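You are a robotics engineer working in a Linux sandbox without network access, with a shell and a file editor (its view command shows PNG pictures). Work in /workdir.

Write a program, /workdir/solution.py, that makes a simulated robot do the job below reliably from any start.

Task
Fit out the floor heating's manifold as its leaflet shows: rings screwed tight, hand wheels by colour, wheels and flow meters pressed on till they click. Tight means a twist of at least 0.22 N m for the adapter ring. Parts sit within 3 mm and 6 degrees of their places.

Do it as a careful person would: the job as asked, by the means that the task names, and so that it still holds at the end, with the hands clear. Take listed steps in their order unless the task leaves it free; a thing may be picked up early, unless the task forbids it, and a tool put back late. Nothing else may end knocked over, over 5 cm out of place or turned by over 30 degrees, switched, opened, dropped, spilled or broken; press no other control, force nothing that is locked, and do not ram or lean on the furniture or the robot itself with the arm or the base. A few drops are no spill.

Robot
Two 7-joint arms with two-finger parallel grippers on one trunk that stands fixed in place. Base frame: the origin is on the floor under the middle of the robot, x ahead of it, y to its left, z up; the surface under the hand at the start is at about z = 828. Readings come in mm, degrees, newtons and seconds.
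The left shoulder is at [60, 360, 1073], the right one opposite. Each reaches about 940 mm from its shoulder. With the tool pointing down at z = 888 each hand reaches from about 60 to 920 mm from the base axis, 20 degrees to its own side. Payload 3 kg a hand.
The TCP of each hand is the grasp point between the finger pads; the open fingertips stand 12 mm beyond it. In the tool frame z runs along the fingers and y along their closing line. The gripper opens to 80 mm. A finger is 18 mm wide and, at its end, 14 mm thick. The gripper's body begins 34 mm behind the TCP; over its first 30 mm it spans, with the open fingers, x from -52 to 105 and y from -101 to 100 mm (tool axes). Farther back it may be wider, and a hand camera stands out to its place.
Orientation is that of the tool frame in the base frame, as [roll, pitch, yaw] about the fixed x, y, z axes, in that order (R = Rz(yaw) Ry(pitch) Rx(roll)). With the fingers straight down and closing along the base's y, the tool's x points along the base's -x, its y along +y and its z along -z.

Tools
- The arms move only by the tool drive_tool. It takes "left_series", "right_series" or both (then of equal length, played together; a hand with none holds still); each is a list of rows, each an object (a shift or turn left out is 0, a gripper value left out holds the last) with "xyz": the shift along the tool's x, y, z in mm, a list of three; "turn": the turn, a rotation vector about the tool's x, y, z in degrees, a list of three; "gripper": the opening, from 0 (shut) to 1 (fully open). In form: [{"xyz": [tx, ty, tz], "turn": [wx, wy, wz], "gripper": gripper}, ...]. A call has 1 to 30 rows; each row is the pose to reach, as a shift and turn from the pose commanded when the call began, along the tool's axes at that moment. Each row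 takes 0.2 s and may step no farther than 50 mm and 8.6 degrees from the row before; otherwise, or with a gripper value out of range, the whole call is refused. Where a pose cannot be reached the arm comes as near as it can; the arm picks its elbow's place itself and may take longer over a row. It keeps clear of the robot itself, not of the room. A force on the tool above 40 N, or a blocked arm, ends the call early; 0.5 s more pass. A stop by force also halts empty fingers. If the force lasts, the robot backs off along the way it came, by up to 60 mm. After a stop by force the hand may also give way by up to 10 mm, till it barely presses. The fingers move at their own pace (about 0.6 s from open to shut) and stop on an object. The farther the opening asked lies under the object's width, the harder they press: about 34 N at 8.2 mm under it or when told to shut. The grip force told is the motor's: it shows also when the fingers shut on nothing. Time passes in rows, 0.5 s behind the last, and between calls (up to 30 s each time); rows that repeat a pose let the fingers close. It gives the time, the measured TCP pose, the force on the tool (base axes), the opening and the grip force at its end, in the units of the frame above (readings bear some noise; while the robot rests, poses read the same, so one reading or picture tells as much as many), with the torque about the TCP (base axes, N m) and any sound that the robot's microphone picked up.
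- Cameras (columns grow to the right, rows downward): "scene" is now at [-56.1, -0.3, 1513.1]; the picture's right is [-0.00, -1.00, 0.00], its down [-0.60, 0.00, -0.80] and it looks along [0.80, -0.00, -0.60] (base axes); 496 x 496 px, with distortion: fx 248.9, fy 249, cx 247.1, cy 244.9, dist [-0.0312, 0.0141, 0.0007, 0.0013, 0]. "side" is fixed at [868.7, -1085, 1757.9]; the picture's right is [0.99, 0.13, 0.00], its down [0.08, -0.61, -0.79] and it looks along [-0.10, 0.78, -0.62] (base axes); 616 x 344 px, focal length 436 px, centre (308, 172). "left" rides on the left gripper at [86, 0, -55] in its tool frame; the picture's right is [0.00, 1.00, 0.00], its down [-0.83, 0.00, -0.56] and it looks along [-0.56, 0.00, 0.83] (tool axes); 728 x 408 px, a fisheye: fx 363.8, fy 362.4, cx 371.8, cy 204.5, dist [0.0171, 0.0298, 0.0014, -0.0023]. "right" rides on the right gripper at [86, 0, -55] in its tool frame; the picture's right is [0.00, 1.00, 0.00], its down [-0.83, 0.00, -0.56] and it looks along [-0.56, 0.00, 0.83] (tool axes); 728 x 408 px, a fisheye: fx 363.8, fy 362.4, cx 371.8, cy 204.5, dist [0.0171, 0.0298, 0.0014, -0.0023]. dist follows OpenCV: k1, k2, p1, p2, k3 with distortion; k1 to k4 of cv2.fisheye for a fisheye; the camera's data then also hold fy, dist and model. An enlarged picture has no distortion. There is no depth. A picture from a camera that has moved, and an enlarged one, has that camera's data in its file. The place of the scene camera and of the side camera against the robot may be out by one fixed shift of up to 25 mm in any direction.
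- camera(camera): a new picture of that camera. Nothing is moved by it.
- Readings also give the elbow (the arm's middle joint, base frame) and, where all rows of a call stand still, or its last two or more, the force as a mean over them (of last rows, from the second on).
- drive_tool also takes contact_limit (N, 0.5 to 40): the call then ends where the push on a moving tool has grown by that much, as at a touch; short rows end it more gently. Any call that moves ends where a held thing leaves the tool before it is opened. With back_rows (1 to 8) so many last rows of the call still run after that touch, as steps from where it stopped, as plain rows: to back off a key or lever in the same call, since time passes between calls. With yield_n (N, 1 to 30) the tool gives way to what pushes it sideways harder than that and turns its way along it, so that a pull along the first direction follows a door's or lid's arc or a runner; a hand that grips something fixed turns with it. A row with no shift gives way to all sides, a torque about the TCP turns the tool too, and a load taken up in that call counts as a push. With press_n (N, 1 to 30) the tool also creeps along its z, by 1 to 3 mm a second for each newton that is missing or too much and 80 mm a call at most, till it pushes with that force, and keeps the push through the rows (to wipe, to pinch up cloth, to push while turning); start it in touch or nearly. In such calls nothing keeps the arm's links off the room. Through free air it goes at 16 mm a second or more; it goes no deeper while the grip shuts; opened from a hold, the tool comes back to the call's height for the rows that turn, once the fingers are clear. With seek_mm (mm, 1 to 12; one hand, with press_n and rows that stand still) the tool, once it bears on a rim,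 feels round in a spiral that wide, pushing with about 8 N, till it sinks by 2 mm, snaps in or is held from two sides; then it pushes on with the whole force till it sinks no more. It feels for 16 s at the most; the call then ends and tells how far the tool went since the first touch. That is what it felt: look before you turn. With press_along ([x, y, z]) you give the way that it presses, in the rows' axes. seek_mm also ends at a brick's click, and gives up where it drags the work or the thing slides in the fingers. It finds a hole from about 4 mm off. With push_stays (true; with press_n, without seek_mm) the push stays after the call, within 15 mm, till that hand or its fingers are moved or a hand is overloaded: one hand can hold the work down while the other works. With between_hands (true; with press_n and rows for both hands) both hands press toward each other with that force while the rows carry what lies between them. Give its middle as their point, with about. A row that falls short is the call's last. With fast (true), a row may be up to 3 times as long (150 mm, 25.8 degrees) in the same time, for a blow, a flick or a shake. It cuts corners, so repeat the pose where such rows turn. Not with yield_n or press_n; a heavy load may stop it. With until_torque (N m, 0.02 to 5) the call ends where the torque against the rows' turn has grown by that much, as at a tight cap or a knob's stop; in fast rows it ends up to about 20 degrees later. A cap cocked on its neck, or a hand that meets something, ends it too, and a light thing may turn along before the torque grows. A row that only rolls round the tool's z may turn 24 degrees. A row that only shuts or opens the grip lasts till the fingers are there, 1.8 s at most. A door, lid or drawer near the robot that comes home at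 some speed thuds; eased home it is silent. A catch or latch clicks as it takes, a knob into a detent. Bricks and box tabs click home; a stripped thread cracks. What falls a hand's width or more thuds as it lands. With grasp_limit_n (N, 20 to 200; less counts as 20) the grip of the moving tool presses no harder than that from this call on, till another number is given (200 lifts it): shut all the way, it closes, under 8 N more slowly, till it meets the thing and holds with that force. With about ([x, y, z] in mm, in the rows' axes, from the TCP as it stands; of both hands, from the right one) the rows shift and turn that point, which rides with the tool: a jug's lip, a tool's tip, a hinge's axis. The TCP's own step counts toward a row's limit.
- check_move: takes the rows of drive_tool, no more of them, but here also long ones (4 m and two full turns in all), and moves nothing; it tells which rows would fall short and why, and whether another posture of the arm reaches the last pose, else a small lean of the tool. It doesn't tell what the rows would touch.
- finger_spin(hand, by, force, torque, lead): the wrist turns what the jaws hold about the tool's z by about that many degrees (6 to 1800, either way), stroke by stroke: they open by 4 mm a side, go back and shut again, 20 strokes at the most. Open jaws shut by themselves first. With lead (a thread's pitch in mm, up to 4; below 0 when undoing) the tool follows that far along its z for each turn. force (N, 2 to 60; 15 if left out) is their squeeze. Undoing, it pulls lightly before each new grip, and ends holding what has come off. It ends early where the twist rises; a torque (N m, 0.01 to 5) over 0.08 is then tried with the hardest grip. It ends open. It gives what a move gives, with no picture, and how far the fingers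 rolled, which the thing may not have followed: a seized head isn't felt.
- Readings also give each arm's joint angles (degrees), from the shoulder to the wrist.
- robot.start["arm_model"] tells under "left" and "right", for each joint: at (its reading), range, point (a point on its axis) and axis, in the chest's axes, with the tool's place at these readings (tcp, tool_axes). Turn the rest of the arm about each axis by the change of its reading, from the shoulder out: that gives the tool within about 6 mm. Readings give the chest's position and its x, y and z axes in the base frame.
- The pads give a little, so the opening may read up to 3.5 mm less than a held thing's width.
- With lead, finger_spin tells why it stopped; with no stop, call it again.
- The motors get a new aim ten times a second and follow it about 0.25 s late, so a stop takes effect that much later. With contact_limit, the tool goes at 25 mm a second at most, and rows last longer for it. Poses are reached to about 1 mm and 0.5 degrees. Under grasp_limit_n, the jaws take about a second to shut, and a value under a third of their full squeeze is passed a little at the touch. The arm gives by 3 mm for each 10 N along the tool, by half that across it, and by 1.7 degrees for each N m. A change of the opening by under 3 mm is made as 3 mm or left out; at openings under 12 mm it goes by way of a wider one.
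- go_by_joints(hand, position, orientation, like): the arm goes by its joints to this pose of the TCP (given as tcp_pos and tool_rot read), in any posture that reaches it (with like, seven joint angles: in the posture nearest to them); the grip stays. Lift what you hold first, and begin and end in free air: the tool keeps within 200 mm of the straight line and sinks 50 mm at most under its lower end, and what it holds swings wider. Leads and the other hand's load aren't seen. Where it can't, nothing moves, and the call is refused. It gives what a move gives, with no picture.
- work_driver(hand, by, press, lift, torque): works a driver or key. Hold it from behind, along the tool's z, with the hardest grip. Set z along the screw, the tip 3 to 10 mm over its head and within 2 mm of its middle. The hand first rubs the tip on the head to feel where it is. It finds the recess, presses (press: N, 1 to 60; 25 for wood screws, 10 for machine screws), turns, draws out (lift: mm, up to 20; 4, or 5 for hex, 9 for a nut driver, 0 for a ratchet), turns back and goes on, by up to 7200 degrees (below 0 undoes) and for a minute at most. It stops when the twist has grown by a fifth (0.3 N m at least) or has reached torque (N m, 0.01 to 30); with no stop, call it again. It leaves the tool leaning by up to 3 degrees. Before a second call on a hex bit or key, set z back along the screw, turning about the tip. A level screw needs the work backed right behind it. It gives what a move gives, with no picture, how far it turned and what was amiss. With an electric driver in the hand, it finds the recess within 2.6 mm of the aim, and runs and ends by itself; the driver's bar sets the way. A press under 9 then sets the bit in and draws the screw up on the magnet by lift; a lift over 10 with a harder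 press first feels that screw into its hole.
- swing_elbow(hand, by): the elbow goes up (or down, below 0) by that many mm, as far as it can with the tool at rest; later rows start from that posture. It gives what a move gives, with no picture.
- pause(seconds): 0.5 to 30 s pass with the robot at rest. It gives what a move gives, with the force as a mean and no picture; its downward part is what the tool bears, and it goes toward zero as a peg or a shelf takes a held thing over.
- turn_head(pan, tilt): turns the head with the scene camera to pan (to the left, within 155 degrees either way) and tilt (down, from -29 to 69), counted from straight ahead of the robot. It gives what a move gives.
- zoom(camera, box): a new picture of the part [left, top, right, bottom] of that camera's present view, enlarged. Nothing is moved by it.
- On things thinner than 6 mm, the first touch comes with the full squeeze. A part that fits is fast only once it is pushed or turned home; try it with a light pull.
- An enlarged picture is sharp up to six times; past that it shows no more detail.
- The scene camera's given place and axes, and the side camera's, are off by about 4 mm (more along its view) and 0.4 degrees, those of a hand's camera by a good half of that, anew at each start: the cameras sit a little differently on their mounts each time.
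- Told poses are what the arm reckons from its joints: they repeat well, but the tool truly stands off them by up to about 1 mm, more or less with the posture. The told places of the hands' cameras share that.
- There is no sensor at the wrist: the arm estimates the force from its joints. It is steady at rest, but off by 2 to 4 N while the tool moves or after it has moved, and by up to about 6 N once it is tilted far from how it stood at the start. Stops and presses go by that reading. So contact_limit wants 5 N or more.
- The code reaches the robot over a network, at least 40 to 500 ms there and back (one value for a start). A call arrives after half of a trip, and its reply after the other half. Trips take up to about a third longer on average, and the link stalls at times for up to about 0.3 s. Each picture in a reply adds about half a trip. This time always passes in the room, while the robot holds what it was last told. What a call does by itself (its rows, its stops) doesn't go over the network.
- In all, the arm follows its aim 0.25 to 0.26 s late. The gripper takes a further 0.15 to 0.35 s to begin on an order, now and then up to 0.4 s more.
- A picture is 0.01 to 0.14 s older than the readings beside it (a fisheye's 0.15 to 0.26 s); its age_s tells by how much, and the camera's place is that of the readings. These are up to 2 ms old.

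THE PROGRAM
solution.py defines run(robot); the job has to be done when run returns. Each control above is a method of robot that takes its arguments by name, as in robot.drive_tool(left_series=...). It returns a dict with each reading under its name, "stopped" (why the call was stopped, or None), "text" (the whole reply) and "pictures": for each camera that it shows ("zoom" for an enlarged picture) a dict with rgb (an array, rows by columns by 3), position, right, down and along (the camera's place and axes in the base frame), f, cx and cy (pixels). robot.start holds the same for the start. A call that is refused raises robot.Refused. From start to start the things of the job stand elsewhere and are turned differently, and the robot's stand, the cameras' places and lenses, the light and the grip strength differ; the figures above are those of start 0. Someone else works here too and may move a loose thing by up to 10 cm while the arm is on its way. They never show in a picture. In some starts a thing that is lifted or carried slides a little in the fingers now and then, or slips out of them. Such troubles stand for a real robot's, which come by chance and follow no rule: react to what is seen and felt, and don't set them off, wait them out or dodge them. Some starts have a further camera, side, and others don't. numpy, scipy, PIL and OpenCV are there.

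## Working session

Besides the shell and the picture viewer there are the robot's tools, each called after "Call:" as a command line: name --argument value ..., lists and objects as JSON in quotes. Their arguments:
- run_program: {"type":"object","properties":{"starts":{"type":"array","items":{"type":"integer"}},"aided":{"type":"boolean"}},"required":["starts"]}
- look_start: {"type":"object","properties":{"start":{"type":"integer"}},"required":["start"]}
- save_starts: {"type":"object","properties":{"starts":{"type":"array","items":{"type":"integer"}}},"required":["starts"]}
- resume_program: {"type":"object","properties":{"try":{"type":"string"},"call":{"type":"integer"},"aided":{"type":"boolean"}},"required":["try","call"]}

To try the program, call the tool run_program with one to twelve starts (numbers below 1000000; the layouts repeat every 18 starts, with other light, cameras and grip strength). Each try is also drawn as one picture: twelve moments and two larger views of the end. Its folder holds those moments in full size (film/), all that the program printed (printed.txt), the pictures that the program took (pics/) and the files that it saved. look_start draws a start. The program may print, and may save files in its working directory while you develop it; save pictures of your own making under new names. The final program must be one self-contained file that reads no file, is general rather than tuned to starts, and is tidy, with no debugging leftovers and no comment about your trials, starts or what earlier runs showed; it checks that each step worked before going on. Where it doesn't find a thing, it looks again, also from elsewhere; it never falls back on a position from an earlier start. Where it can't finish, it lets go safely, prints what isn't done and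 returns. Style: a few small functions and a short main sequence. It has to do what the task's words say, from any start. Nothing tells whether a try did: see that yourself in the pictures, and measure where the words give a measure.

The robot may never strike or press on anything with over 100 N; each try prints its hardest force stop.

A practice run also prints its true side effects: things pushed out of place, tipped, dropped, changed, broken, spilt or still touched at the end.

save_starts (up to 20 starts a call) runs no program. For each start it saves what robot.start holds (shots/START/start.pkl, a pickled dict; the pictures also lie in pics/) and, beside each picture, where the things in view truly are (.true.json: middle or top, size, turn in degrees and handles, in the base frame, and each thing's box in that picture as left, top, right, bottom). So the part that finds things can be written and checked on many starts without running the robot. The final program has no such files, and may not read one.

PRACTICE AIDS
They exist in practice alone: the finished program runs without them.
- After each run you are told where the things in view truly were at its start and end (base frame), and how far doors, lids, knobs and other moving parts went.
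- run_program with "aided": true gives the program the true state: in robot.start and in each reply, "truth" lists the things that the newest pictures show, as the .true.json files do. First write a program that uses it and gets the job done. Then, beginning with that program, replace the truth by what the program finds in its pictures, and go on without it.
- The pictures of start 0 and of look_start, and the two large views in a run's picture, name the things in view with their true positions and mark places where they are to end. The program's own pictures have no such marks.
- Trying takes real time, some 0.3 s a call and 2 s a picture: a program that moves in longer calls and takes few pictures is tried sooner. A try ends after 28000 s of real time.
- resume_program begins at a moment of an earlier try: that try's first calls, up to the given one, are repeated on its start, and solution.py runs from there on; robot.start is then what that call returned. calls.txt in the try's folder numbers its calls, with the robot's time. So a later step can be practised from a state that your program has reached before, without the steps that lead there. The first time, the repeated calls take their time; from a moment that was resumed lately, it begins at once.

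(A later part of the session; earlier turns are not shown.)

```bash
cd /workdir && ls && wc -l src/* log.py build.py && cat build.py log.py && cat src/1_base.py
```

```text
S.py
__pycache__
build.py
cstat.py
data
dev.py
exp.py
fix.pkl
kin.py
log.py
mont.py
mot.py
obs.pkl
pics
plane.py
res_insert.pkl
res_meter.pkl
res_ring.pkl
res_wheel.pkl
runs
sel.py
shots
solution.py
src
start0
t1.py
t10.py
t11.py
t12.py
t13.py
t14.py
t15.py
t16.py
t17.py
t18.py
t19.py
t2.py
t3.py
t4.py
t5.py
t6.py
t7.py
t8.py
t9.py
tab.py
top.py
trays.pkl
viz.py
  241 src/1_base.py
  249 src/2_vision.py
  119 src/3_find.py
  167 src/4_arm.py
  250 src/5_plan.py
  363 src/6_job.py
   66 log.py
    7 build.py
 1462 total
import glob,sys
def build(out='solution.py',extra=None,upto='9'):
    fs=[f for f in sorted(glob.glob('/workdir/src/[0-9]*.py')) if f.split('/')[-1][0]<=upto]
    s=''.join(open(f).read() for f in fs)
    if extra: s+='\n\n'+open(extra).read()
    open('/workdir/'+out,'w').write(s.rstrip('\n')+'\n')
if __name__=='__main__': build(*sys.argv[1:])
# ---- dev logging
import time as _t, re as _re, traceback as _tb
np.set_printoptions(precision=1, suppress=True, linewidth=200)
_LOG = open("log.txt", "w"); _S = dict(n=0, clock=0, depth=0)
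def _log(*a): print(f"[{_S['n']:4d} {_S['clock']:4.0f}]" + "  " * _S['depth'], *a, file=_LOG, flush=True)
def _d(x):
    if isinstance(x, Option): return f"<opt {x.cost:.1f} at {x.pose.origin} h{bearing(-x.pose.axes[:,0]):.0f} lean{x.pose.lean:.0f} span{x.span:.0f}+{x.slack:.0f}>"
    if isinstance(x, Part): return f"<{x.shape.name} {x.foot} t{x.tilt:.0f} b{bearing(x.axis):.0f} s{x.score:.2f}>"
    if isinstance(x, Pose): return f"<{x.origin} y{bearing(x.axes[:,0]):.1f} s{x.score:.2f}>"
    if isinstance(x, Arm): return x.side
    if isinstance(x, Shape): return x.name
    if isinstance(x, View): return "view"
    if isinstance(x, (list, tuple)): return "[" + " ".join(map(_d, x[:6])) + "]"
    if isinstance(x, float): return f"{x:.2f}"
    return str(x)[:60]
def _wrap(cls, name, after=None, before=True):
    f = getattr(cls, name)
    def g(self, *a, **k):
        if before: _log(name, *map(_d, a)); _S['depth'] += 1
        try: r = f(self, *a, **k)
        except Trouble as e:
            if not getattr(e, 'told', 0): e.told = 1; _log("TROUBLE", e); print("TROUBLE", _S['n'], name, str(e)[:150])
            raise
        finally: _S['depth'] -= before
        if after: _log(" =" if before else name, after(self, r, *a))
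        return r
    setattr(cls, name, g)
for _n in "fit pick lay_down put_in screw_tight slide_manifold recover".split(): _wrap(Fitter, _n)
_wrap(Fitter, "press_home", lambda s, r, a: f"{a.pose.origin} F{a.force}", False)
_wrap(Fitter, "fetch", None, False); _wrap(Fitter, "confirm", None, False)
_wrap(Bench, "view_manifold", lambda s, r, *a: _d(s.manifold), False)
_wrap(Bench, "search", lambda s, r, *a: _d(r), False)
_wrap(Bench, "calibrate", lambda s, r, a: f"{a.fix} edge {s.edge}", False)
_wrap(Bench, "survey", lambda s, r, a, sh: " ".join(f"{p.shape.name[:3]}{p.foot[:2].round()}t{p.tilt:.0f}:{p.score:.2f}" for p in s.loose[a]), False)
_wrap(Arm, "feel_to", lambda s, r, g, *a: f"{r} miss {s.pose.origin - g.origin} F{s.force}", False)
_wrap(Arm, "set_jaws", lambda s, r, *a: f"{a} w{s.width} F{s.force}", False)
_fit_part, _refit_part, _choose = fit_part, refit_part, Bench.choose
def fit_part(view, part, *a, **k):
    r = _fit_part(view, part, *a, **k); import sys
    who = sys._getframe(1).f_code.co_name
    if who == "refit_part": who = sys._getframe(2).f_code.co_name
    if who in ("pick", "check_load", "confirm", "check_grip"): _log(f"see/{who} d{r.middle - part.middle} turn {np.linalg.norm(swing(part.axis, r.axis)):.1f} s{r.score:.2f}")
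    return r
def _ch(s, arm, o, purpose):
    r = _choose(s, arm, o, purpose)
    if purpose != "look": _log("choose", purpose, _d(r))
    return r
Bench.choose = _ch
class _Robot:
    def __init__(s, r): s._r = r; s.start = r.start
    def __getattr__(s, name):
        def call(**k):
            r = getattr(s._r, name)(**k); _S['n'] += 1; _S['clock'] = r.get('clock', _S['clock'])
            h = k.get('hand') or ('left' if 'left_series' in k else 'right')
            extra = [l for l in r['text'].split('\n') if not l.startswith(('left_', 'right_', 'chest', 'head pan', 'clock', 'left joints', 'right joints', 'stopped', 'stops so'))]
            odd = r['stopped'] and 'contact_limit' not in k
            if name != 'camera' and (extra or odd or name == 'finger_spin' or (k.get(h + '_series') or [{}])[-1].get('turn') == [0, 0, 40]):
                _log("*", name, r[h + '_tcp_pos'], r[h + '_tool_rot'], 'F', r[h + '_force'], 'M', r[h + '_moment'], 'w', r[h + '_width'], 'g', r[h + '_grip_force'], (r['stopped'] or '')[-130:], extra)
            return r
        return call
_run = run
def run(robot):
    t = _t.time()
    try: _run(_Robot(robot))
    except Exception: _log(_tb.format_exc()); print("CRASH", _tb.format_exc()[-400:])
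    print("real", round(_t.time() - t), "cpu", round(_t.process_time()))
"""Fit out a floor heating manifold: valve inserts, adapter rings, hand wheels, flow meters.

Lengths are in mm, angles in degrees, places in the robot's base frame.
"""
import itertools
from dataclasses import dataclass, replace

import cv2
import numpy as np
from scipy.optimize import least_squares
from scipy.spatial.transform import Rotation

X, Y, UP = np.eye(3)
FLAT = np.array([1.0, 1.0, 0.0])
COUNTER = 828.0


class Trouble(Exception):
    """A step did not work out."""


class Lost(Trouble):
    """A part has left the fingers."""


def unit(v):
    return v / (np.linalg.norm(v, axis=-1, keepdims=True) + 1e-12)


def turn(axis, degrees):
    x, y, z = axis
    cross = np.array([[0, -z, y], [z, 0, -x], [-y, x, 0]])
    angle = np.radians(degrees)
    return np.eye(3) + np.sin(angle) * cross + (1 - np.cos(angle)) * cross @ cross


def rotation(vector):
    return Rotation.from_rotvec(vector, degrees=True).as_matrix()


def rotation_vector(matrix):
    return Rotation.from_matrix(matrix).as_rotvec(degrees=True)


def swing(a, b):
    """The rotation vector of the shortest turn from direction a to direction b."""
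    axis = np.cross(a, b)
    sine = np.linalg.norm(axis)
    return (axis / sine if sine > 1e-9 else X) * np.degrees(np.arctan2(sine, a @ b))


def bearing(v):
    return np.degrees(np.arctan2(v[1], v[0]))


def tilt_of(direction):
    return np.degrees(np.arccos(np.clip(direction[2], -1, 1)))


def tool_axes(heading, lean=0.0):
    """Fingers down, tips leaning along the heading; the camera is on the side it comes from."""
    return turn(UP, heading) @ np.diag([-1.0, 1.0, -1.0]) @ turn(Y, -lean)


@dataclass(eq=False)
class Pose:
    """A place and axes: of a hand's TCP, or of a thing's middle on the counter (x away, y left)."""
    origin: np.ndarray
    axes: np.ndarray
    score: float = 0.0

    def place(self, *local):
        return self.origin + self.axes @ np.array(local, float)

    def local(self, point):
        return (point - self.origin) @ self.axes

    def moved(self, matrix, shift):
        return replace(self, origin=matrix @ self.origin + shift, axes=matrix @ self.axes)

    def shifted(self, shift):
        return replace(self, origin=self.origin + shift)

    @property
    def lean(self):
        return tilt_of(-self.axes[:, 2])


# ------------------------------------------------------------------------------- the things

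@dataclass(frozen=True)
class Shape:
    """A round thing.

    Bands are (from, to, radius, radius, colour), lines drawn on it (height, radius), and the
    bore is (height, radius, colour). Tilts are those at which it can rest. Grips are the heights
    down to which the fingertips may reach. It slides in by `depth`, and then rests `proud`
    above its seat.
    """
    name: str
    colour: str
    bands: tuple
    lines: tuple = ()
    bore: tuple = (0, 0, None)
    tilts: tuple = (0,)
    grips: tuple = ()
    depth: float = 0.0
    proud: float = 0.0
    clicks: bool = False
    doubt: float = 1.15  # a lower likeness than this is taken for something else

    @property
    def height(self):
        return self.bands[-1][1]

    @property
    def radius(self):
        return max(max(band[2:4]) for band in self.bands)

    @property
    def heart(self):
        """The height of the middle of its main colour."""
        return np.mean([band[:2] for band in self.bands if band[4] == self.colour])

    def sag(self, tilt):
        """How far it reaches below its foot at a tilt."""
        sine, cosine = np.sin(np.radians(tilt)), np.cos(np.radians(tilt))
        return max(b[2 + end] * sine - b[end] * cosine for b in self.bands for end in (0, 1))

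    def radius_at(self, h):
        heights = [v for band in self.bands for v in (band[0], band[1] - 1e-6)]
        return np.interp(h, heights, [r for band in self.bands for r in band[2:4]], -1, -1)


INSERT = Shape("valve insert", "steel",
               ((0, 20, 7.8, 7.8, None), (20, 23, 11.8, 11.8, "steel"), (23, 36, 7.7, 7.7, "steel"),
                (36, 41, 1.5, 1.5, "steel")), tilts=(0, 78.7, 107.5), grips=(24,), depth=20, doubt=0.95)
RING = Shape("adapter ring", "black", ((0, 16, 17.6, 17.6, "black"),), bore=(16, 8.5, None),
             tilts=(0, 90), grips=(3, 10), depth=4, proud=4)
METER = Shape("flow meter", "red",
              ((0, 14, 6.5, 6.5, "brass"), (14, 29, 12.4, 12.4, "red"), (29, 63, 8, 8, None)),
              tilts=(0, 97.4), grips=(30, 15), depth=14, clicks=True, proud=1.5, doubt=0.92)
WHEELS = {colour: Shape(colour + " hand wheel", colour,
                        ((0, 35, 21.4, 20, colour), (35, 40, 20, 18, colour)),
                        tilts=(0, 92.3), grips=(17,), depth=8, clicks=True, proud=1.2)
          for colour in ("red", "yellow", "green", "blue")}
SPIGOT = Shape("spigot", None, ((0, 16, 12.5, 12.5, "brass"),), bore=(16, 8.25, "bore"))
SOCKET = Shape("socket", None, ((0, 16, 12.3, 12.3, "brass"),), ((16, 8.4),), (13.8, 6.95, "bore"))


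@dataclass(eq=False)
class Part:
    """A round thing at a place: the middle of its lower end and the direction to its upper."""
    shape: Shape
    foot: np.ndarray
    axis: np.ndarray
    score: float = 0.0

    def at(self, height):
        return self.foot + height * self.axis

    @property
    def middle(self):
        return self.at(self.shape.height / 2)

    @property
    def tilt(self):
        return tilt_of(self.axis)

    def moved(self, matrix, shift):
        return replace(self, foot=matrix @ self.foot + shift, axis=matrix @ self.axis)

    def seen_from(self, pose):
        return self.moved(pose.axes.T, -pose.origin @ pose.axes)

    def carried_by(self, pose):
        return self.moved(pose.axes, pose.origin)


@dataclass(eq=False)
class Tray(Pose):
    colour: str = ""
    HALF, FLOOR, RIM = np.array([99.0, 130.0]), 4.0, 12.5
    CUPS = {"green tray": [(48.3, y, 11.5, 18) for y in (96, 32, -32, -96)],
            "white tray": [(x, y, 10.3, 16) for x, y in
                           ((49.5, -45), (-20.4, -45), (19.6, -98), (-55.3, -98))]}
    BEHIND = {  # room that is left to the things behind it: gap, left end, height
        "green tray": [(55, 55, 260), (40, 300, 25), (125, 300, 260)],
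        "white tray": [(18, 190, 35), (48, 190, 60), (100, 190, 260)]}
    REPEATS = ()

    def holds(self, point):
        return bool(np.all(abs(self.local(point)[:2]) < self.HALF))

    def cups(self):
        return [Part(Shape("cup", None, ((0, top, r, r, None),)), self.place(x, y, 0), UP)
                for x, y, r, top in self.CUPS[self.colour]]

    def corners(self, inset=0.0):
        x, y = self.HALF - inset
        return [self.place(a * x, b * y, self.RIM) for a, b in ((1, 1), (1, -1), (-1, -1), (-1, 1))]

    def marks(self, eye):
        corners, edges, spots = self.corners(), [], []
        for a, b in zip(corners, np.roll(corners, -1, 0)):
            out = np.cross(UP, unit(b - a))
            line = np.linspace(a, b, 40)[3:-3]
            if (eye - a) @ out > 0.35 * (eye - a) @ UP:
                line = line - 3.5 * out - (self.RIM - 2) * UP
            edges += [[*point, *unit(b - a)] for point in line]
            spots += [[*point + off * out, weight / 28] for point in line[2::5] for off, weight in
                      ((-45, 0.3), (-12, 0.3), (-2.5, 0.4), (2.5, -0.6), (9, -0.4))]
        return Marks(np.array(edges), {self.colour: np.array(spots)})


@dataclass(eq=False)
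class Manifold(Pose):
    """Stations count from left to right; `fitted` lists (shape, station) of what is on it."""
    fitted: tuple = ()
    ACROSS = (93.0, 31.0, -31.0, -93.0)
    BACK, FRONT = 42.0, -36.2
    REPEATS = (-62.0, 62.0)  # shifted sideways by these, it looks much the same

    def seat(self, shape, station):
        """A part as it sits when it is home."""
        x, z = {SPIGOT: (self.BACK, 64), INSERT: (self.BACK, 60), RING: (self.BACK, 72),
                SOCKET: (self.FRONT, 48), METER: (self.FRONT, 48.5)}.get(shape, (self.BACK, 79))
        return Part(shape, self.place(x, self.ACROSS[station], z), UP)

    def parts(self):
        own = itertools.product((SPIGOT, SOCKET), range(4))
        return [self.seat(shape, station) for shape, station in (*own, *self.fitted)]

    def marks(self, eye, screens=()):
        marks = marks_of(self.parts(), eye, screens)
        bars = np.array([[*self.place(x, sign * y, z), weight / 20]
                         for x, z in ((self.FRONT, 46), (self.BACK, 59)) for sign in (-1, 1)
                         for y, weight in ((62, 0.5), (114, 1), (142, -1), (165, -1))])
        marks.spots["brass"] = np.vstack([marks.spots.get("brass", bars[:0]), bars])
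        return marks
```

```bash
cd /workdir && cat src/2_vision.py src/3_find.py
```

```text
# ----------------------------------------------------------------------------------- seeing

COLOURS = {  # hue, its tolerance, range of saturation, range of brightness
    "red": (1, 11, 0.6, 2, 0.07, 2), "yellow": (52, 9, 0.58, 2, 0.25, 2),
    "green": (124, 22, 0.45, 2, 0.12, 2), "blue": (223, 25, 0.5, 2, 0.07, 2),
    "brass": (38, 15, 0.62, 2, 0.1, 2), "bore": (0, 999, -1, 2, -1, 0.1),
    "black": (0, 999, -1, 0.24, -1, 0.26), "steel": (0, 999, -1, 0.32, 0.2, 2),
    "wood": (24, 9, 0.38, 0.76, 0.1, 2),
    "green tray": (140, 30, 0.25, 2, -1, 2), "white tray": (0, 999, -1, 0.28, 0.3, 2)}


def blur(image, sigma):
    return cv2.GaussianBlur(image, (0, 0), sigma) if sigma else image


def above(value, limit, softness):
    return np.clip(0.5 + (value - limit) / softness, 0, 1)


class View:
    """A hand camera's picture; `fix` is a shift and a turn of the camera along its own axes."""

    def __init__(self, picture, fix=np.zeros(6)):
        self.picture = picture
        self.rgb = np.asarray(picture["rgb"], np.float32) / 255
        self.free = np.ones(self.rgb.shape[:2], np.float32)
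        self.maps = {("free", 0): self.free}
        self.mount(fix)

    def hide(self, corners):
        """Disregard what lies behind a solid with these corners."""
        cv2.fillConvexPoly(self.free, cv2.convexHull(self.pixels(corners).astype(np.int32)), 0)

    def mount(self, fix):
        axes = np.array([self.picture[key] for key in ("right", "down", "along")], float)
        self.eye = np.asarray(self.picture["position"], float) + fix[:3] @ axes
        self.axes = rotation(fix[3:]) @ axes

    def pixels(self, points):
        picture = self.picture
        x, y, z = np.moveaxis((points - self.eye) @ self.axes.T, -1, 0)
        k, r = picture["dist"], np.sqrt(x * x + y * y) + 1e-9
        t = np.arctan2(r, z)
        s = t * t
        gain = t * (1 + s * (k[0] + s * (k[1] + s * (k[2] + s * k[3])))) / r
        return np.stack([picture["cx"] + picture["f"] * gain * x,
                         picture["cy"] + picture["fy"] * gain * y], -1)

    def shows(self, points, margin=3):
        uv = self.pixels(points)
        return np.all((uv > margin) & (uv < np.array(self.rgb.shape[1::-1]) - margin), -1)

    def map(self, name, sigma=0):
        """How much each pixel has of a colour; for "edges", the doubled direction of edges."""
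        if (name, sigma) not in self.maps:
            self.maps[name, sigma] = (blur(self.map(name), sigma) if sigma else
                                      self.edges() if name == "edges" else self.colour(name))
        return self.maps[name, sigma]

    def colour(self, name):
        hue, spread, pale, vivid, dark, bright = COLOURS[name]
        h, s, v = cv2.split(cv2.cvtColor(blur(self.rgb, 1.0), cv2.COLOR_RGB2HSV))
        s = s * v / (v + 0.02)
        return (above(spread, abs((h - hue + 180) % 360 - 180), 6) * above(s, pale, 0.14)
                * above(vivid, s, 0.14) * above(v, dark, 0.08) * above(bright, v, 0.08) * self.free)

    def edges(self):
        smooth = blur(self.rgb, 0.9)
        gx, gy = (cv2.Sobel(smooth, -1, *order, scale=0.125) for order in ((1, 0), (0, 1)))
        xx, yy, xy = (gx * gx).sum(2), (gy * gy).sum(2), (gx * gy).sum(2)
        faint = 0.002 + 0.03 * blur(smooth.mean(2), 4)
        energy = np.sqrt((xx + yy + faint ** 2) * (blur(xx + yy, 2.5) + faint ** 2))
        return np.dstack([xx - yy, 2 * xy]) * (self.free / energy)[..., None]

    def sample(self, name, points, sigma=0):
        """The map's values at a grid (rows, columns, 3) of points."""
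        uv = self.pixels(points).astype(np.float32)
        return cv2.remap(self.map(name, sigma), uv, None, cv2.INTER_LINEAR)


@dataclass
class Marks:
    """What a thing should look like.

    Edges are rows of point and tangent; spots are, for each colour, rows of point and weight.
    """
    edges: np.ndarray
    spots: dict


def cross_axes(axis, towards):
    side = np.cross(axis, towards)
    side = unit(side if side @ side > 1e-6 else np.cross(axis, X + 0.1 * Y))
    return side, np.cross(side, axis)


def cast(part, starts, directions, steps, shrink=0.0):
    """At which height rays first enter a part, whether they do, and where."""
    points = starts[:, None] + steps[:, None] * directions[:, None] - part.foot
    h = points @ part.axis
    r = np.sqrt(np.maximum((points * points).sum(2) - h * h, 0))
    within = r < part.shape.radius_at(h) - shrink
    first = np.arange(len(h)), within.argmax(1)
    return h[first], within.any(1), points[first] + part.foot


def unhidden(points, eye, parts, reach=60):
    """Which points no part hides from the eye."""
    rays, free = unit(eye - points), np.ones(len(points), bool)
    for part in parts:
        near = free & (np.linalg.norm(np.cross(rays, part.middle - points), axis=1)
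                       < np.hypot(part.shape.height / 2, part.shape.radius))
        free[near] = ~cast(part, points[near], rays[near], np.arange(0.8, reach, 1.5), 0.15)[1]
    return free


def outline(part, eye):
    """Points and tangents of those edges of a part that can be seen from the eye."""
    shape, points, tangents = part.shape, [], []
    side, front = cross_axes(part.axis, eye - part.middle)
    circles = {(band[end], band[2 + end]) for band in shape.bands for end in (0, 1)}
    for h, r in [shape.bore[:2], *circles, *shape.lines]:
        angles = np.linspace(0, 2 * np.pi, int(2.6 * r), endpoint=False)[:, None]
        points += [part.at(h) + r * (np.cos(angles) * front + np.sin(angles) * side)]
        tangents += [np.cos(angles) * side - np.sin(angles) * front]
    for (low, high, r0, r1, _), sign in itertools.product(shape.bands, (-1, 1)):
        cosine = min(r0 / max((eye - part.middle) @ front, 1e-6), 1)
        out = cosine * front + sign * np.sqrt(1 - cosine ** 2) * side
        a, b = part.at(low) + r0 * out, part.at(high) + r1 * out
        count = int(np.linalg.norm(np.cross(unit(a - eye), b - a)) / 2.2)
        points += [a + (np.arange(count)[:, None] + 0.5) / max(count, 1) * (b - a)]
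        tangents += [np.tile(unit(b - a), (count, 1))]
    bore, points, tangents = len(points[0]), np.vstack(points), np.vstack(tangents)
    seen = unhidden(points, eye, [part])
    seen[:bore] = (eye - part.at(shape.height)) @ part.axis > 0
    return np.column_stack([points, tangents])[seen]


def colour_spots(part, eye):
    """Points that should show a colour (weight > 0) or should not show the main one (< 0)."""
    shape, gaze = part.shape, unit(part.middle - eye)
    side, along = cross_axes(gaze, part.axis)
    step, reach = max(shape.radius / 5, 2), np.hypot(shape.height / 2, shape.radius)
    u, v = np.meshgrid(*(np.arange(-(size // step) - 3, size // step + 4) * step
                         for size in (shape.radius, reach)))
    plane = part.middle + u.reshape(-1, 1) * side + v.reshape(-1, 1) * along
    h, hit, points = cast(part, plane, unit(plane - eye), np.arange(-reach, reach, 1.2))
    colours = np.array([band[4] for band in shape.bands], object)[
        np.searchsorted([band[1] for band in shape.bands[:-1]], h)]
    rays, mouth = plane - eye, part.at(shape.bore[0]) - eye
    off = rays * (mouth @ part.axis / (rays @ part.axis + 1e-9))[:, None] - mouth
    if mouth @ part.axis < 0:
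        colours[np.linalg.norm(off, axis=1) < shape.bore[1]] = shape.bore[2]
    points, spots = np.where(hit[:, None], points, plane), {}
    for colour in set(colours[hit]) - {None}:
        own = hit & (colours == colour)
        weights = own / np.sqrt(own.sum() * np.sum(hit & colours.astype(bool)))
        if colour == shape.colour:
            grown = cv2.dilate(own.reshape(u.shape).astype(np.uint8), np.ones((5, 5)))
            halo = (grown.ravel() > 0) & ~hit
            weights = weights - halo / max(halo.sum(), 1)
        spots[colour] = np.column_stack([points, weights])[weights != 0]
    return spots


def marks_of(parts, eye, screens=()):
    """The marks of some parts, without those that they or the screens hide from each other."""
    edges, spots = [], {}
    for part in parts:
        others = [other for other in (*parts, *screens) if other is not part]
        rows = outline(part, eye)
        edges.append(rows[unhidden(rows[:, :3], eye, others, 90)])
        for colour, rows in colour_spots(part, eye).items():
            spots.setdefault(colour, []).append(rows[unhidden(rows[:, :3], eye, others, 90)])
    spots = {colour: np.vstack(rows) for colour, rows in spots.items()}
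    total = sum(np.maximum(rows[:, 3], 0).sum() for rows in spots.values())
    return Marks(np.vstack(edges), {colour: rows * [1, 1, 1, 1 / max(total, 0.3)]
                                    for colour, rows in spots.items() if len(rows)})


def colour_likeness(view, spots, matrices, shifts, sigma):
    return sum(view.sample(colour, rows[:, :3] @ matrices + shifts[:, None], sigma) @ rows[:, 3]
               for colour, rows in spots.items())


def likeness(view, marks, matrices, shifts, sigma=0, colour_share=1.0):
    """How well the picture agrees with the marks, for each of many small moves of them."""
    shown = view.shows(marks.edges[:, :3])
    if shown.sum() < 12:
        return np.zeros(len(shifts))
    points, tangents = np.hsplit(marks.edges[shown], 2)
    dx, dy = unit(view.pixels(points + 0.1 * tangents) - view.pixels(points)).T
    wanted = np.column_stack([dy * dy - dx * dx, -2 * dx * dy]) / len(shown)
    matrices = matrices.transpose(0, 2, 1)
    edges = view.sample("edges", points @ matrices + shifts[:, None], sigma)
    colours = colour_likeness(view, marks.spots, matrices, shifts, sigma)
    return np.einsum("ijk,jk->i", edges, wanted) + colour_share * colours


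def fit(view, marks, pivot, slides, turns=(), finest=0.15, stiffness=0.0):
    """Search, coarse to fine, the move of the marks that suits the picture best.

    Slides are vectors as long as the search is wide; turns likewise are rotation vectors about
    the pivot. Returns the move as matrix and shift, and its score.
    """
    slides, turns = np.reshape(slides, (-1, 3)), np.reshape(turns, (-1, 3))
    count, widest = len(slides) + len(turns), np.linalg.norm(slides, axis=1).max()
    half = 3 if count < 4 else 2
    grid = np.array(list(itertools.product(range(-half, half + 1), repeat=count))) / half
    scale = view.picture["f"] / np.linalg.norm(pivot - view.eye)
    best, span = np.zeros(count), 1.0
    while True:
        tries, step = best + span * grid, span * widest / half
        matrices = rotation(tries[:, len(slides):] @ turns)
        shifts = pivot - matrices @ pivot + tries[:, :len(slides)] @ slides
        sigma = min((0, 1, 2, 4, 8), key=lambda s: abs(s - 0.4 * step * scale))
        scores = likeness(view, marks, matrices, shifts, sigma, min(step / 1.5, 1))
        k = np.argmax(scores - stiffness * (tries ** 2).sum(1))
        if step < finest:
            return matrices[k], shifts[k], likeness(view, marks, matrices[[k]], shifts[[k]])[0]
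        best, span = tries[k], span * (0.4 if half == 3 else 0.5)


def fit_part(view, part, slides, turns=(), screens=(), **options):
    marks = marks_of([part], view.eye, screens)
    matrix, shift, score = fit(view, marks, part.middle, slides, turns, **options)
    return replace(part.moved(matrix, shift), score=score)


def scan(view, marks, pivot, reach, step, yaws=(0,), most=1):
    """The level moves, within reach, at which the colours of the marks suit best."""
    gx, gy = np.meshgrid(*(np.arange(-size, size + 1, step) for size in reach))
    offsets = gx.reshape(-1, 1) * X + gy.reshape(-1, 1) * Y
    every = {colour: 1 + len(rows) // 140 for colour, rows in marks.spots.items()}
    spots = {colour: rows[::every[colour]] * [1, 1, 1, every[colour]]
             for colour, rows in marks.spots.items()}
    sigma = 2 if step * view.picture["f"] > 4 * np.linalg.norm(pivot - view.eye) else 1
    matrices = [turn(UP, yaw) for yaw in yaws]
    scores = np.array([colour_likeness(view, spots, m.T, offsets + pivot - m @ pivot, sigma)
                       for m in matrices])
    best = scores.max(0).reshape(gx.shape).astype(np.float32)
    peaks = np.flatnonzero((best == cv2.dilate(best, np.ones((7, 7)))) & (best > 0.15))
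    moves = []
    for k in peaks[np.argsort(-best.ravel()[peaks])][:most]:
        matrix = matrices[scores[:, k].argmax()]
        moves.append((matrix, offsets[k] + pivot - matrix @ pivot))
    return moves


def refit_stand(view, stand, span=6.0, **options):
    marks = stand.marks(view.eye, **options)
    matrix, shift, score = fit(view, marks, stand.origin, [span * X, span * Y], [span * UP / 2.4])
    return replace(stand.moved(matrix, shift), score=score)


def likeliest(things):
    return max(things, key=lambda thing: thing.score)


def find_stand(view, guess, reach):
    """Look for the manifold or a tray within reach of a guess."""
    moves = scan(view, guess.marks(view.eye), guess.origin, reach, 6, np.arange(-24, 25, 4), 3)
    best = likeliest([refit_stand(view, guess, 9),
                      *(refit_stand(view, guess.moved(*move), 9) for move in moves)])
    alike = [refit_stand(view, best.shifted(y * best.axes[:, 1]), 9) for y in guess.REPEATS]
    return refit_stand(view, likeliest([best, *alike]), 3)


def resting(shape, view, point, tilt, heading, floor_at):
    """The part at rest whose heart is seen where the point is."""
    axis = turn(UP, heading) @ turn(Y, tilt) @ UP
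    heart = point
    for _ in range(2):
        z = floor_at(heart) + shape.sag(tilt) + shape.heart * axis[2]
        heart = view.eye + (point - view.eye) * (z - view.eye[2]) / (point - view.eye)[2]
    return Part(shape, heart - shape.heart * axis, axis)


def refit_part(view, part, span=4.0, screens=(), finest=0.15):
    turns = [] if abs(part.axis[2]) > 0.9 else [2.5 * span * UP]
    return fit_part(view, part, [span * X, span * Y], turns, screens, finest=finest)


def recognise(view, shape, point, floor_at, screens):
    """The way of resting in which a part at this point of the picture suits it best."""
    best = None
    for tilt in shape.tilts:
        guesses = [resting(shape, view, point, tilt, heading, floor_at)
                   for heading in (range(0, 360, 24) if tilt % 180 else (0,))]
        rough = [fit_part(view, guess, [6 * X, 6 * Y], screens=screens, finest=3)
                 for guess in guesses]
        for guess in sorted(rough, key=lambda part: -part.score)[:2]:
            part = refit_part(view, refit_part(view, guess, 6, screens, 1), 2, screens)
            if best is None or part.score > best.score:
                best = part
        if best.score > shape.doubt + 0.5:
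            break
    return best


def find_parts(view, shape, centre, reach, floor_at, screens=(), most=6):
    """Parts of a shape within reach of a centre, the likeliest first."""
    guess = Part(shape, centre * FLAT + floor_at(centre) * UP, UP)
    found = []
    for _, shift in scan(view, marks_of([guess], view.eye), guess.foot, reach, 4, most=most):
        found.append(recognise(view, shape, guess.at(shape.heart) + shift, floor_at, screens))
    return sorted(found, key=lambda part: -part.score)


def sightings(view, manifold):
    """Where the mouths of the manifold's sockets and spigots are: on it, and in the picture."""
    rows = []
    for part in manifold.parts():
        seen = fit_part(view, part, [4 * X, 4 * Y], finest=0.08)
        if view.shows(part.at(16), 25) and seen.score > 1.2:
            rows.append([*manifold.local(part.at(16)), *view.pixels(seen.at(16))])
    return np.reshape(rows, (-1, 5))


def camera_fix(views, manifold):
    """How a camera sits on its mount, from several views of the manifold; and the misfit."""
    seen = [sightings(view, refit_stand(view, manifold, 9)) for view in views]
    if sum(len(rows) > 3 for rows in seen) < 3:
        return np.zeros(6), np.inf

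    def misses(values):
        axes, origin = turn(UP, values[6]) @ manifold.axes, manifold.origin + [*values[7:], 0]
        errors = [values[:6] / [1.5, 1.5, 3, 0.25, 0.25, 0.25]]
        for view, rows in zip(views, seen):
            view.mount(values[:6])
            errors.append((view.pixels(rows[:, :3] @ axes.T + origin) - rows[:, 3:]).ravel() / 0.3)
        return np.concatenate(errors)

    best = least_squares(misses, np.zeros(9), loss="soft_l1")
    return best.x[:6], 0.3 * np.median(abs(best.fun))


def wood_ends(view, start, direction, length):
    """How far the bare counter is seen to go on from a point."""
    points = start + np.arange(length)[:, None] * direction
    other = (view.sample("wood", points[None])[0] < 0.4) & view.shows(points)
    solid = np.convolve(other, np.ones(10), "valid") > 9.5
    return solid.argmax() if solid.any() else length


def find_leaflet(view, tray):
    """The nearest corner of the foot of the leaflet's easel, which stands left of a tray."""
    rows, side = np.arange(-40, 41, 10), Tray.HALF[1] + 4
    gaps = [side + wood_ends(view, tray.place(x, side, 0), tray.axes[:, 1], 150) for x in rows]
    slope = np.clip(np.median(np.subtract(gaps[4:], gaps[:-4])) / 40, -0.25, 0.25)
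    edge = Pose(tray.place(0, np.median(gaps), 0), turn(UP, np.degrees(slope)) @ tray.axes)
    line = np.array([edge.place(x, 8, 0) for x in range(-165, 165)])
    hidden = 1 - view.sample("free", line[None])[0]
    other = 0.5 - view.sample("wood", line[None])[0] - 0.5 * hidden
    fits = np.convolve(other, np.r_[[-3] * 12, [1] * 192, [-3] * 12], "valid")
    return replace(edge, origin=line[fits.argmax() + 12] - 8 * edge.axes[:, 1])


def collar_colours(view, manifold):
    """The colour that is marked round each spigot."""
    rim = [r * turn(UP, angle) @ X for angle in range(0, 360, 10) for r in (14, 16)]
    spigots = [manifold.seat(SPIGOT, station) for station in range(4)]
    collars = np.array([spigot.at(-5) + rim for spigot in spigots])
    seen = [unhidden(points, view.eye, spigots) for points in collars]
    shares = {colour: (view.sample(colour, collars) * seen).sum(1) for colour in WHEELS}
    return max(itertools.permutations(WHEELS),
               key=lambda order: sum(shares[colour][k] for k, colour in enumerate(order)))
```

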